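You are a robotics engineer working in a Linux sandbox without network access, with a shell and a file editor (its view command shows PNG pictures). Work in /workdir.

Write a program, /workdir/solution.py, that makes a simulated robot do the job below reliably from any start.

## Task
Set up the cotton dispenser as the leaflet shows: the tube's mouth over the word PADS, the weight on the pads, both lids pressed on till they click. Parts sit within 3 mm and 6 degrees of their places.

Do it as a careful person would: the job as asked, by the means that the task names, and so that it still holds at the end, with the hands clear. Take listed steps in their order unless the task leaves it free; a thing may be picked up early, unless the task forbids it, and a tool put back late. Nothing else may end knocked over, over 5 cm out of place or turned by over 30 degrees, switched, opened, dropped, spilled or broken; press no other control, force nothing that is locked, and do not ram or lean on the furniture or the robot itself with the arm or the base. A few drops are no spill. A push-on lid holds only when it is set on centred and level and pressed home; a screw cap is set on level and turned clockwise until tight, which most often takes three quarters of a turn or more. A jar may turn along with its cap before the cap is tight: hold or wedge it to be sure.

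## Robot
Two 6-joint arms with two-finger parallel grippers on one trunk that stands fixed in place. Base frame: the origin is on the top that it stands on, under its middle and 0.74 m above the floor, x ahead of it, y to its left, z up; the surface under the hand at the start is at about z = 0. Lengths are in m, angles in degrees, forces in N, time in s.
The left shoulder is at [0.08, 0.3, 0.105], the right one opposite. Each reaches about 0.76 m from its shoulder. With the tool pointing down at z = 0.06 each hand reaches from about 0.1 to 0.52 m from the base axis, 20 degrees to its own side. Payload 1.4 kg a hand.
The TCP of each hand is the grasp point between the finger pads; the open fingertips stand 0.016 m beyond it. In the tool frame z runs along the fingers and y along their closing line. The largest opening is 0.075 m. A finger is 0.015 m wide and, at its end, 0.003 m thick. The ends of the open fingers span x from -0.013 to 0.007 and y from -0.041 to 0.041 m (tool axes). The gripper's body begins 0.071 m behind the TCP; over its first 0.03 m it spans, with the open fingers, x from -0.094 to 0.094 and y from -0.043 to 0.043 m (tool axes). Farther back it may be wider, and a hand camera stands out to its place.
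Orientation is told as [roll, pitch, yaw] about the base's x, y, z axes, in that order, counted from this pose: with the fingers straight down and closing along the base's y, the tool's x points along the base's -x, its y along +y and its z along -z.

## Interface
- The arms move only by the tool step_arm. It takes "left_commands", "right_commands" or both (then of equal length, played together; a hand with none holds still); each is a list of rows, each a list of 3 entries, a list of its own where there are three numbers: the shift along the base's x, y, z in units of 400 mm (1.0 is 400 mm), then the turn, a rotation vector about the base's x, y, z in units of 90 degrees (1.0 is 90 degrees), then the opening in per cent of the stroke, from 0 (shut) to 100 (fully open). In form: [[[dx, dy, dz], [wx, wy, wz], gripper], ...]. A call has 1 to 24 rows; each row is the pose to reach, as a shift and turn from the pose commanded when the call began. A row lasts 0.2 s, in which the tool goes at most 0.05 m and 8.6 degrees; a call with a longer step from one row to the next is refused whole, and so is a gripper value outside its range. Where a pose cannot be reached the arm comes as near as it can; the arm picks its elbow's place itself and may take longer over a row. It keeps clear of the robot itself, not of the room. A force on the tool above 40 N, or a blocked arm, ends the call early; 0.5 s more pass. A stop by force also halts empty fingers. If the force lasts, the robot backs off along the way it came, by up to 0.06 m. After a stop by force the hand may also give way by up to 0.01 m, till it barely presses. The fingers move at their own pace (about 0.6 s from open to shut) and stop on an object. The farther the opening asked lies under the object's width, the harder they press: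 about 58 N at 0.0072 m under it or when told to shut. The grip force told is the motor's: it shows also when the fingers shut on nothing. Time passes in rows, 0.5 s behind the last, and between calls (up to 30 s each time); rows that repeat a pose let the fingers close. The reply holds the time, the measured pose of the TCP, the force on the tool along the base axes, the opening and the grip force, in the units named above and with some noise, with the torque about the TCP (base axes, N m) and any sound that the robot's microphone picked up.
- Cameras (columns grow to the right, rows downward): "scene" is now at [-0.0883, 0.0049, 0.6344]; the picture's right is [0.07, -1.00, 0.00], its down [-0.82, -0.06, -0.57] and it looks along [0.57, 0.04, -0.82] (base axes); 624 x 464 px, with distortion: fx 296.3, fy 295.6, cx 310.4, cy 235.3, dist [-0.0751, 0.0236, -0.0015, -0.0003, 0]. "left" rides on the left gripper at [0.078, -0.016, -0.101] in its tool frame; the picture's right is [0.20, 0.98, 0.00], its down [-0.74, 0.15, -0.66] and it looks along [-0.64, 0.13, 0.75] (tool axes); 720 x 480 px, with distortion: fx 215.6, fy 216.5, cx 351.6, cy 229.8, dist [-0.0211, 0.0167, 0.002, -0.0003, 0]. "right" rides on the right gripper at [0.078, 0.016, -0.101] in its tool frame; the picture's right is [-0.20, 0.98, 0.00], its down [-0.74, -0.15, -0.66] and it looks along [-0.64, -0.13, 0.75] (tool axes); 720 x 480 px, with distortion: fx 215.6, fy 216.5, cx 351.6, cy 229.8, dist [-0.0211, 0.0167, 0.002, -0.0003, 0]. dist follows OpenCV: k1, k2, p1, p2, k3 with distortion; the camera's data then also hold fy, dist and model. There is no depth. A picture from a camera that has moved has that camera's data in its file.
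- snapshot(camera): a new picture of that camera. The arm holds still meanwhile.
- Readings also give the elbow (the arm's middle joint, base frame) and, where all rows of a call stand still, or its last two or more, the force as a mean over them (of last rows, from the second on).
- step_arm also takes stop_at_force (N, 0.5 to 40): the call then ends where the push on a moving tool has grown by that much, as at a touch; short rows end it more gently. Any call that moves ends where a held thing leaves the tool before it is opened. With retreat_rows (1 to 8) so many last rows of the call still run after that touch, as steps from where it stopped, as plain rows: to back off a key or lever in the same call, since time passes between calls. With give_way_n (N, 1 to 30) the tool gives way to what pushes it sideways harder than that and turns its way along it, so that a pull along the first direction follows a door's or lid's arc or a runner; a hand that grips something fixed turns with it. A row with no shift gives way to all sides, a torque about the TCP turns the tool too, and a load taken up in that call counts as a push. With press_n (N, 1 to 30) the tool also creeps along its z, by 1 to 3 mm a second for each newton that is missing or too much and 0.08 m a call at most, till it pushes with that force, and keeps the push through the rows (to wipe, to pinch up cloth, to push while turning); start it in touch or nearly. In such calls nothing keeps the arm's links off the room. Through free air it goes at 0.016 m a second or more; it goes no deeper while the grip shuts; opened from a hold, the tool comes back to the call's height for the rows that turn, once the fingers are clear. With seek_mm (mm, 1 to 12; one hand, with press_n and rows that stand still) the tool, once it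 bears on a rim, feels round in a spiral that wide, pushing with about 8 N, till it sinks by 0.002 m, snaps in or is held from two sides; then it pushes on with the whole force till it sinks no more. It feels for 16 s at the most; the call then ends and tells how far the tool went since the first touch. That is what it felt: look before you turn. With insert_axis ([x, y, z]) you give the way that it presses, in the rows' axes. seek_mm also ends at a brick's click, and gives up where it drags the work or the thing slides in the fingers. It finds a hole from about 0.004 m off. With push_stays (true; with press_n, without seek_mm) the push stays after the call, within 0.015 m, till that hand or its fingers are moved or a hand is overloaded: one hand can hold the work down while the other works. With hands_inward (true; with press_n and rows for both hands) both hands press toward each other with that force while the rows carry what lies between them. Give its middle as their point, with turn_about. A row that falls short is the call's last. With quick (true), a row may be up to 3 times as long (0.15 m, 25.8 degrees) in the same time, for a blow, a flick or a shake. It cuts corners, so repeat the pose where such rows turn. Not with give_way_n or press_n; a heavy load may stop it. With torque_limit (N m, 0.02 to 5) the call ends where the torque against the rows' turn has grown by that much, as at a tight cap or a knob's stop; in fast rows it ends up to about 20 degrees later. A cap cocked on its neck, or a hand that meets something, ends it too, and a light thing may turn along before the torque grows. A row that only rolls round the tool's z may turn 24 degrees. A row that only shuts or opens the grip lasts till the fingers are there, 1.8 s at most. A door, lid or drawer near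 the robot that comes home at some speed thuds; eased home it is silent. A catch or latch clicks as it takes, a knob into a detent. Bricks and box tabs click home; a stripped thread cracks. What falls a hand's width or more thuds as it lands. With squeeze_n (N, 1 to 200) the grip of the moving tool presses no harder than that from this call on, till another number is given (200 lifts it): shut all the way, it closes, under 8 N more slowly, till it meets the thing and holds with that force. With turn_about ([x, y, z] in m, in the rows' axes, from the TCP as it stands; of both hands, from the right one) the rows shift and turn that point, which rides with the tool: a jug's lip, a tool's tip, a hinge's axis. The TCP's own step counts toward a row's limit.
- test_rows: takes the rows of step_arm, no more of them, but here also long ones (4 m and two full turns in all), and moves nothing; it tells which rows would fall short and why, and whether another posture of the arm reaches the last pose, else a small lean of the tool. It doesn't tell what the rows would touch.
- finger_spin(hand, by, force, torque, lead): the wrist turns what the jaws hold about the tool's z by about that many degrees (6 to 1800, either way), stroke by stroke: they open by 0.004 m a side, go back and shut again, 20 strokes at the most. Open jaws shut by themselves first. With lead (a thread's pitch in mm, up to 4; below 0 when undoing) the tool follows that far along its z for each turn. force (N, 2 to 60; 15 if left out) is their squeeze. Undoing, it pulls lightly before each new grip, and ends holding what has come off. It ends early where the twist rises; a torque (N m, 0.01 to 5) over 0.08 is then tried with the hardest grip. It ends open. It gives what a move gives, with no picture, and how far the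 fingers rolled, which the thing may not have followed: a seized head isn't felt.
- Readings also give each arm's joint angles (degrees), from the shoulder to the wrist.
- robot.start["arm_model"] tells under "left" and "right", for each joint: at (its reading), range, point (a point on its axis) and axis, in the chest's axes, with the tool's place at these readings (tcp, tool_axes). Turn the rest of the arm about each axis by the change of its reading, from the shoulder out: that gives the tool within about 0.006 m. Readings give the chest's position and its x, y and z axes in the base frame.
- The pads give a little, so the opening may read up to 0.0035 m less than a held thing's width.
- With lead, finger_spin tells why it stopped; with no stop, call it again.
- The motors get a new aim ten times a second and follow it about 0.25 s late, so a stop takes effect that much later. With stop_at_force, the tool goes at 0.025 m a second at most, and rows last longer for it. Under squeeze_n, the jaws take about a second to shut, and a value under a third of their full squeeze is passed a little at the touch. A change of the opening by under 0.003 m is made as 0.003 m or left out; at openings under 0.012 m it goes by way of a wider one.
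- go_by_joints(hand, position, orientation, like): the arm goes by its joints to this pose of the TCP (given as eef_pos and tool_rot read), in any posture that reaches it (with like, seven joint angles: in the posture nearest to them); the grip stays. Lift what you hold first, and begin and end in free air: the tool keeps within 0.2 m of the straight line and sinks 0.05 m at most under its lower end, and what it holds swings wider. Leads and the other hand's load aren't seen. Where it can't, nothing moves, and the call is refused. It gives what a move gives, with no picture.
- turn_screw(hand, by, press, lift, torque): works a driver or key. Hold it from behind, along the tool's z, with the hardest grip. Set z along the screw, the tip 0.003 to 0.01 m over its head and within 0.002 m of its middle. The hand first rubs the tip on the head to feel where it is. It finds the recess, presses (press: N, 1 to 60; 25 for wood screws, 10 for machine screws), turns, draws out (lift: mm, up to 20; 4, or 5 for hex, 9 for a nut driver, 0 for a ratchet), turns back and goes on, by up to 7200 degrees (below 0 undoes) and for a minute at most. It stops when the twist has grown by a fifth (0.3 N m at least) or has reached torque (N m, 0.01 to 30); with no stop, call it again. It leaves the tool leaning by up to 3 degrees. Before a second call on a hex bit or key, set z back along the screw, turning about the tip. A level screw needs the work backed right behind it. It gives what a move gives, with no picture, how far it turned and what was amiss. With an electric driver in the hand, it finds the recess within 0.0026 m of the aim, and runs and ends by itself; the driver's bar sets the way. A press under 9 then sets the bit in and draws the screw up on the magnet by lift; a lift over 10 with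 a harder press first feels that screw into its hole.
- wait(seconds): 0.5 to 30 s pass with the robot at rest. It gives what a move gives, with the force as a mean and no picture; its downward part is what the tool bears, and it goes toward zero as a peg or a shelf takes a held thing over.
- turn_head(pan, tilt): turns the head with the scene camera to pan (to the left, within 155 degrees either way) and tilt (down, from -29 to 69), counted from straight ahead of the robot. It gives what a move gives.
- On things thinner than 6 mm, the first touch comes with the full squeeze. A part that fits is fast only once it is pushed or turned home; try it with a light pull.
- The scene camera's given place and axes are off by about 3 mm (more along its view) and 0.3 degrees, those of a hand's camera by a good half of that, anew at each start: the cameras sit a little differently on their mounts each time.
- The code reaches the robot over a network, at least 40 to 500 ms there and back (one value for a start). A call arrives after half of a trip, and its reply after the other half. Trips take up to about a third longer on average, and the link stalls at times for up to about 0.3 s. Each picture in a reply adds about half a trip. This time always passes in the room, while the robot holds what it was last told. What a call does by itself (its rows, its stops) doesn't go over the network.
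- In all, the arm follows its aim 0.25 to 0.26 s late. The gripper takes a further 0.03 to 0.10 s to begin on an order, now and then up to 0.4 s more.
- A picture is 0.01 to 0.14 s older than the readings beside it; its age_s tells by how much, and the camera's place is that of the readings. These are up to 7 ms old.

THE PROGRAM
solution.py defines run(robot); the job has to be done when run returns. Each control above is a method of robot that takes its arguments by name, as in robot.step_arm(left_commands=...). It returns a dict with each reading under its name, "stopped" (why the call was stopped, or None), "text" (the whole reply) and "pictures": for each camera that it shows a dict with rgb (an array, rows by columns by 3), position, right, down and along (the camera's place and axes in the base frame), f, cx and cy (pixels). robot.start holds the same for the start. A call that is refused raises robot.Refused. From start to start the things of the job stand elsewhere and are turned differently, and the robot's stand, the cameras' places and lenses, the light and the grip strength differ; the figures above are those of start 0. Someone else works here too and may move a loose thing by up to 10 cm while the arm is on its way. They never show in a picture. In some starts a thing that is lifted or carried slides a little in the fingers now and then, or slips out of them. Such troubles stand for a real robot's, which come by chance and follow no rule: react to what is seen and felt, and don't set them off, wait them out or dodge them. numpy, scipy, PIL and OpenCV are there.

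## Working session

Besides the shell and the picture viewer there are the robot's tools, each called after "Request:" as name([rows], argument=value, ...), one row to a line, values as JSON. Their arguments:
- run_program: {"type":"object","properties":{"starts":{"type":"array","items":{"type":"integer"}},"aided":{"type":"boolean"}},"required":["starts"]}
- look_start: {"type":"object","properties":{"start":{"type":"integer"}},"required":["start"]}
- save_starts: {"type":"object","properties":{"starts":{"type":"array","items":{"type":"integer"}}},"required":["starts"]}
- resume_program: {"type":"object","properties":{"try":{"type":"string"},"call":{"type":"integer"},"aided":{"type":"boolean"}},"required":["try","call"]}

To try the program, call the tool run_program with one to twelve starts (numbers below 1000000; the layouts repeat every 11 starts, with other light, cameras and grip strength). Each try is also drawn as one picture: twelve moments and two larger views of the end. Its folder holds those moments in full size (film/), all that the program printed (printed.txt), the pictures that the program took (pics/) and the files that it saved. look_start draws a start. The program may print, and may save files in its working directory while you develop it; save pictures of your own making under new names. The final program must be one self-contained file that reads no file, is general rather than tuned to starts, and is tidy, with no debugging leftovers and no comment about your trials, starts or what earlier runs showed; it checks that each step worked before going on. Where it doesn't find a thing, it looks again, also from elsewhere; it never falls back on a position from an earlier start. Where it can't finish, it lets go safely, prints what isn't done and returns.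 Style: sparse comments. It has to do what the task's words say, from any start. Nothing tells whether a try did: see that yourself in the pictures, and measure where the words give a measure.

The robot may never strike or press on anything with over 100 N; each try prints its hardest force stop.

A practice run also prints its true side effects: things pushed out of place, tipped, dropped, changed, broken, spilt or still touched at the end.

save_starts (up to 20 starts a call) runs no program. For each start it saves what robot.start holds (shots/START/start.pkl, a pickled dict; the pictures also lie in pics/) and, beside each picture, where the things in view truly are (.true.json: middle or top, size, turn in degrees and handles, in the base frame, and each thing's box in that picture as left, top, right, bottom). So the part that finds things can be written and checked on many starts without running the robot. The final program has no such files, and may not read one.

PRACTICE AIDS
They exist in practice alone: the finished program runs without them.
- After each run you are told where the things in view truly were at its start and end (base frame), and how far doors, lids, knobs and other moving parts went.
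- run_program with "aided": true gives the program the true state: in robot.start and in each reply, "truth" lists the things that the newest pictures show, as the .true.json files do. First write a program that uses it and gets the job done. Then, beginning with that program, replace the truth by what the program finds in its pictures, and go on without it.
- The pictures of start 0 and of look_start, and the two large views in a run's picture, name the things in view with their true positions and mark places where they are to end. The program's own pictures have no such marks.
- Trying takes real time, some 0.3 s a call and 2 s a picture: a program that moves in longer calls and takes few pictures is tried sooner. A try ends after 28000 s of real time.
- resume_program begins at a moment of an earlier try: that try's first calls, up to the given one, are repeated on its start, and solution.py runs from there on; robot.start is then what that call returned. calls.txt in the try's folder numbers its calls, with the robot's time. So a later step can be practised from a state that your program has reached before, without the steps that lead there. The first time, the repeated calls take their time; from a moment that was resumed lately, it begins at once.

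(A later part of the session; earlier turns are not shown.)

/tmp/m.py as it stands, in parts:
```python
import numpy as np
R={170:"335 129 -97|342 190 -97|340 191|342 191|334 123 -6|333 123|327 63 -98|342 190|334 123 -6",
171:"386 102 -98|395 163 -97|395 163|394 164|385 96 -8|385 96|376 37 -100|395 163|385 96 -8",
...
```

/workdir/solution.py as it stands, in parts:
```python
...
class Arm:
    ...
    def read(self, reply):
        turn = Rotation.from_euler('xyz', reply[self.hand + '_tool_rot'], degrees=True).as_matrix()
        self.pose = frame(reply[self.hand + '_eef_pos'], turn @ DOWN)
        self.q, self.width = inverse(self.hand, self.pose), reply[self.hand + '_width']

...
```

```bash
cd /workdir; python - <<'E'
s=open('/tmp/m.py').read()
new='''R={181:"335 129 -97|342 190 -97|343 189|342 190|334 123 -6|334 122|328 63 -97|342 190|334 123 -6",
182:"386 102 -98|395 163 -100|393 163|394 163|386 96 -8|386 96|376 37 -100|395 163|386 96 -8",
183:"260 273 -98|268 335 -97|267 335|268 336|260 267 -8|260 268|251 207 -98|268 335|260 267 -8",
184:"297 122 -59|265 176 -60|264 176|264 176|300 117 32|299 117|330 65 -60|265 176|300 117 -58",
185:"390 106 -81|381 166 -82|381 166|381 167|391 99 -81|392 99|400 40 -82|381 166|391 99 9",
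186:"282 125 -93|285 187 -94|286 187|286 187|281 119 -3|281 119|278 59 -93|285 187|281 119 -3",
187:"355 114 -121|386 167 -121|388 167|386 166|352 109 -30|352 109|320 57 -122|386 167|352 109 -30",
188:"371 115 -105|386 175 -105|387 175|387 174|369 109 -14|370 109|355 51 -106|386 175|369 109 -14",
189:"321 108 -58|288 161 -57|288 160|288 160|325 103 123|325 102|357 52 -56|288 161|325 103 -57",
190:"342 216 -88|340 278 -88|340 277|339 278|342 210 -87|343 211|343 150 -89|340 278|342 210 3",
191:"376 125 -66|351 182 -66|352 182|350 182|378 119 -66|378 119|402 65 -67|351 182|378 119 24",
192:"335 129 -97|341 190 -97|342 189|341 190|334 122 -6|334 123|326 63 -97|341 190|334 122 -6"}
'''
exec('import numpy as np\n'+new+s[s.index('X=['):])
E
md5sum solution.py runs/053_start192/solution.py; grep -n -i -e "open(" -e truth -e pickle -e "print(" -e "#" solution.py | grep -v -e "# ------" | cut -c1-150; ls runs/053_start189/film; grep -n "left the tool\|stop" runs/053_start189/calls.txt | head -5
```

```text
181 worst mm 1.2 worst deg 1.0
182 worst mm 1.6 worst deg 2.0
183 worst mm 2.2 worst deg 1.0
184 worst mm 1.8 worst deg 1.0
185 worst mm 1.2 worst deg 1.0
186 worst mm 1.0 worst deg 1.0
187 worst mm 1.4 worst deg 1.0
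188 worst mm 1.1 worst deg 1.0
189 worst mm 0.9 worst deg 2.0
190 worst mm 1.6 worst deg 1.0
191 worst mm 1.3 worst deg 1.0
192 worst mm 1.5 worst deg 1.0
9dec08a981dde8b69601516eb2ce48cf  solution.py
9dec08a981dde8b69601516eb2ce48cf  runs/053_start192/solution.py
118:# Kinds of edge: steps to a brighter, bamboo, pink or teal inside; bright and teal lines; any step;
119:# the edge of a top face, which is brighter than the wall under it; the near foot of a wall.
379:# What best tells a filled home from an empty one, where the part's outline does not.
465:        for s in (-1, 1):  # an inner edge right beside the outline can't be told from it
609:                    if np.linalg.cond(np.cov(uv.T)) > 18:  # a disc seen edge-on would fit any line
622:# Joints: swing, shoulder, elbow, wrist pitch, wrist tilt, roll. With all at zero the upper arm
623:# stands upright, the forearm points ahead and the tool down.
680:BRACKET = np.array(list(product((-32, 32), (-38, 38), (-24, 60)))) * MM  # of the upper arm, round the shoulder
681:UPPER_ARM = slice(-5, None)  # among the balls
945:        if np.abs(goal - self.q).max() > (3.5 if goal[2] > -45 * DEG else 6) * DEG:  # a stretched arm follows loosely
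1188:                return 0.0  # its ends can be told apart only from above
1230:CLUTTER = ((0.03, 0.035), (0.17, 0.125))  # what stands beyond the tape: how far from it, how high
1265:        self.whim, self.dice = 0.0, np.random.default_rng(0)  # so that a failed grasp isn't tried for ever
1277:        table = 2 * P[..., 2] - radii + np.where(radii < 3 * MM, 8, -8) * MM  # only fingers and load may graze it
1333:            if part is TONER:  # its turn shows only in the label
1575:        self.shunned = {part: [] for part in SEARCH_ORDER}  # places where a find did not bear a closer look
1576:        self.lost = {}  # where a part was when it dropped or vanished
1577:        self.backdrops = []  # scene pictures from before that
1578:        self.sure = set()  # seen again from close by
1579:        self.plain = set()  # not too faint for the scene camera
1773:        self.heard = {}  # how many clicks there had been when a part was picked up
1854:        for k in range(4 if part is BUDS else 0):  # no wall guides the sheaf: it lands where it is let go
1863:        for shift in (0, -2 * MM, 2 * MM, 0):  # a picture tells least about the distance
1976:                print(f'Setback: {trouble}.')
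1996:        print('Not done:', ', '.join(job.undone()) + '.')
00_0s.png
01_60s.png
02_105s.png
03_149s.png
04_199s.png
05_257s.png
06_385s.png
07_524s.png
08_634s.png
09_711s.png
10_809s.png
11_920s.png
```

View /workdir/runs/053_start189/film.png

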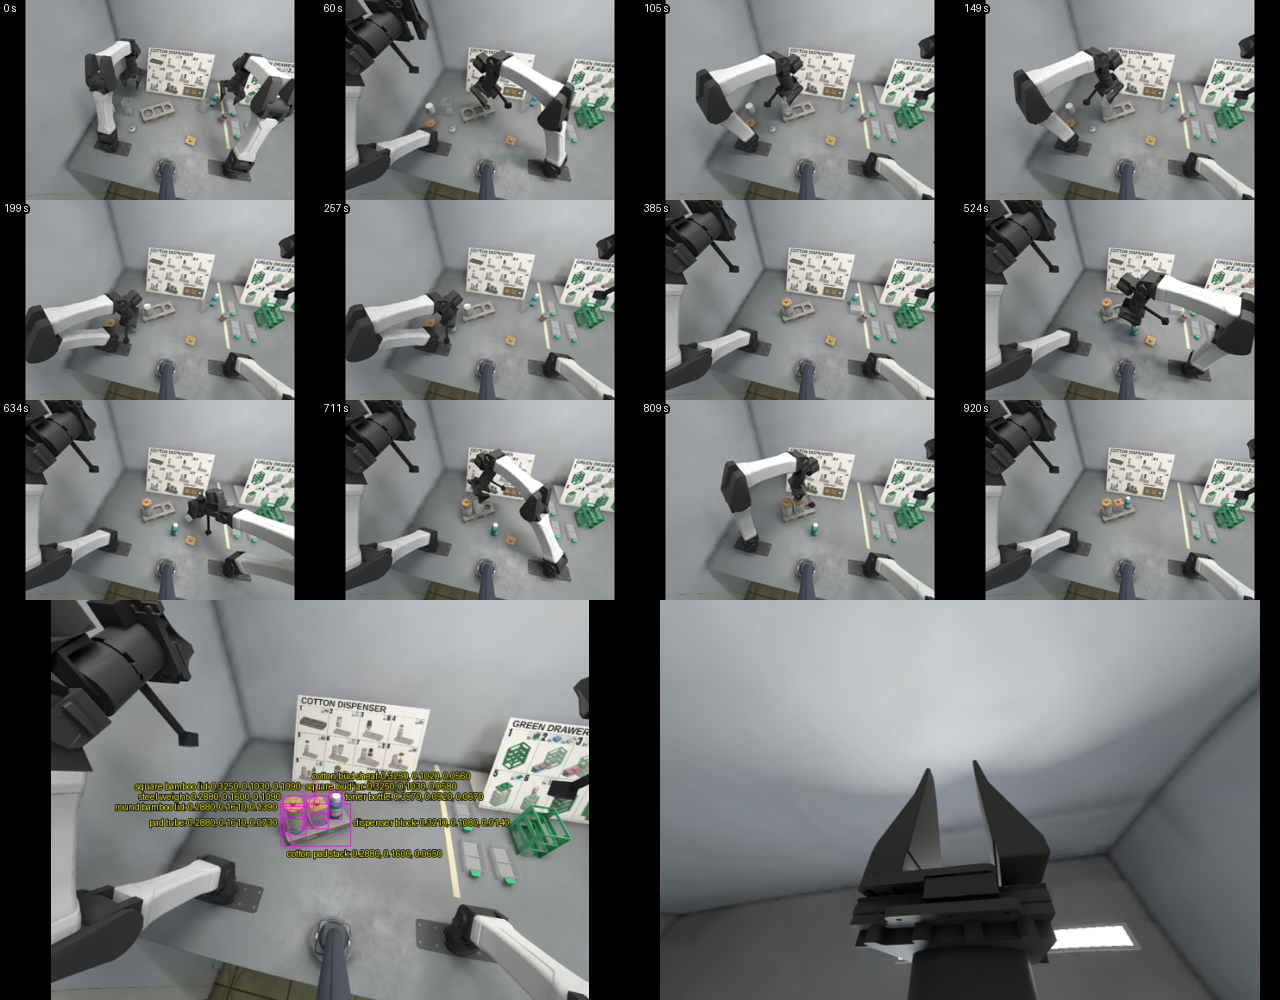

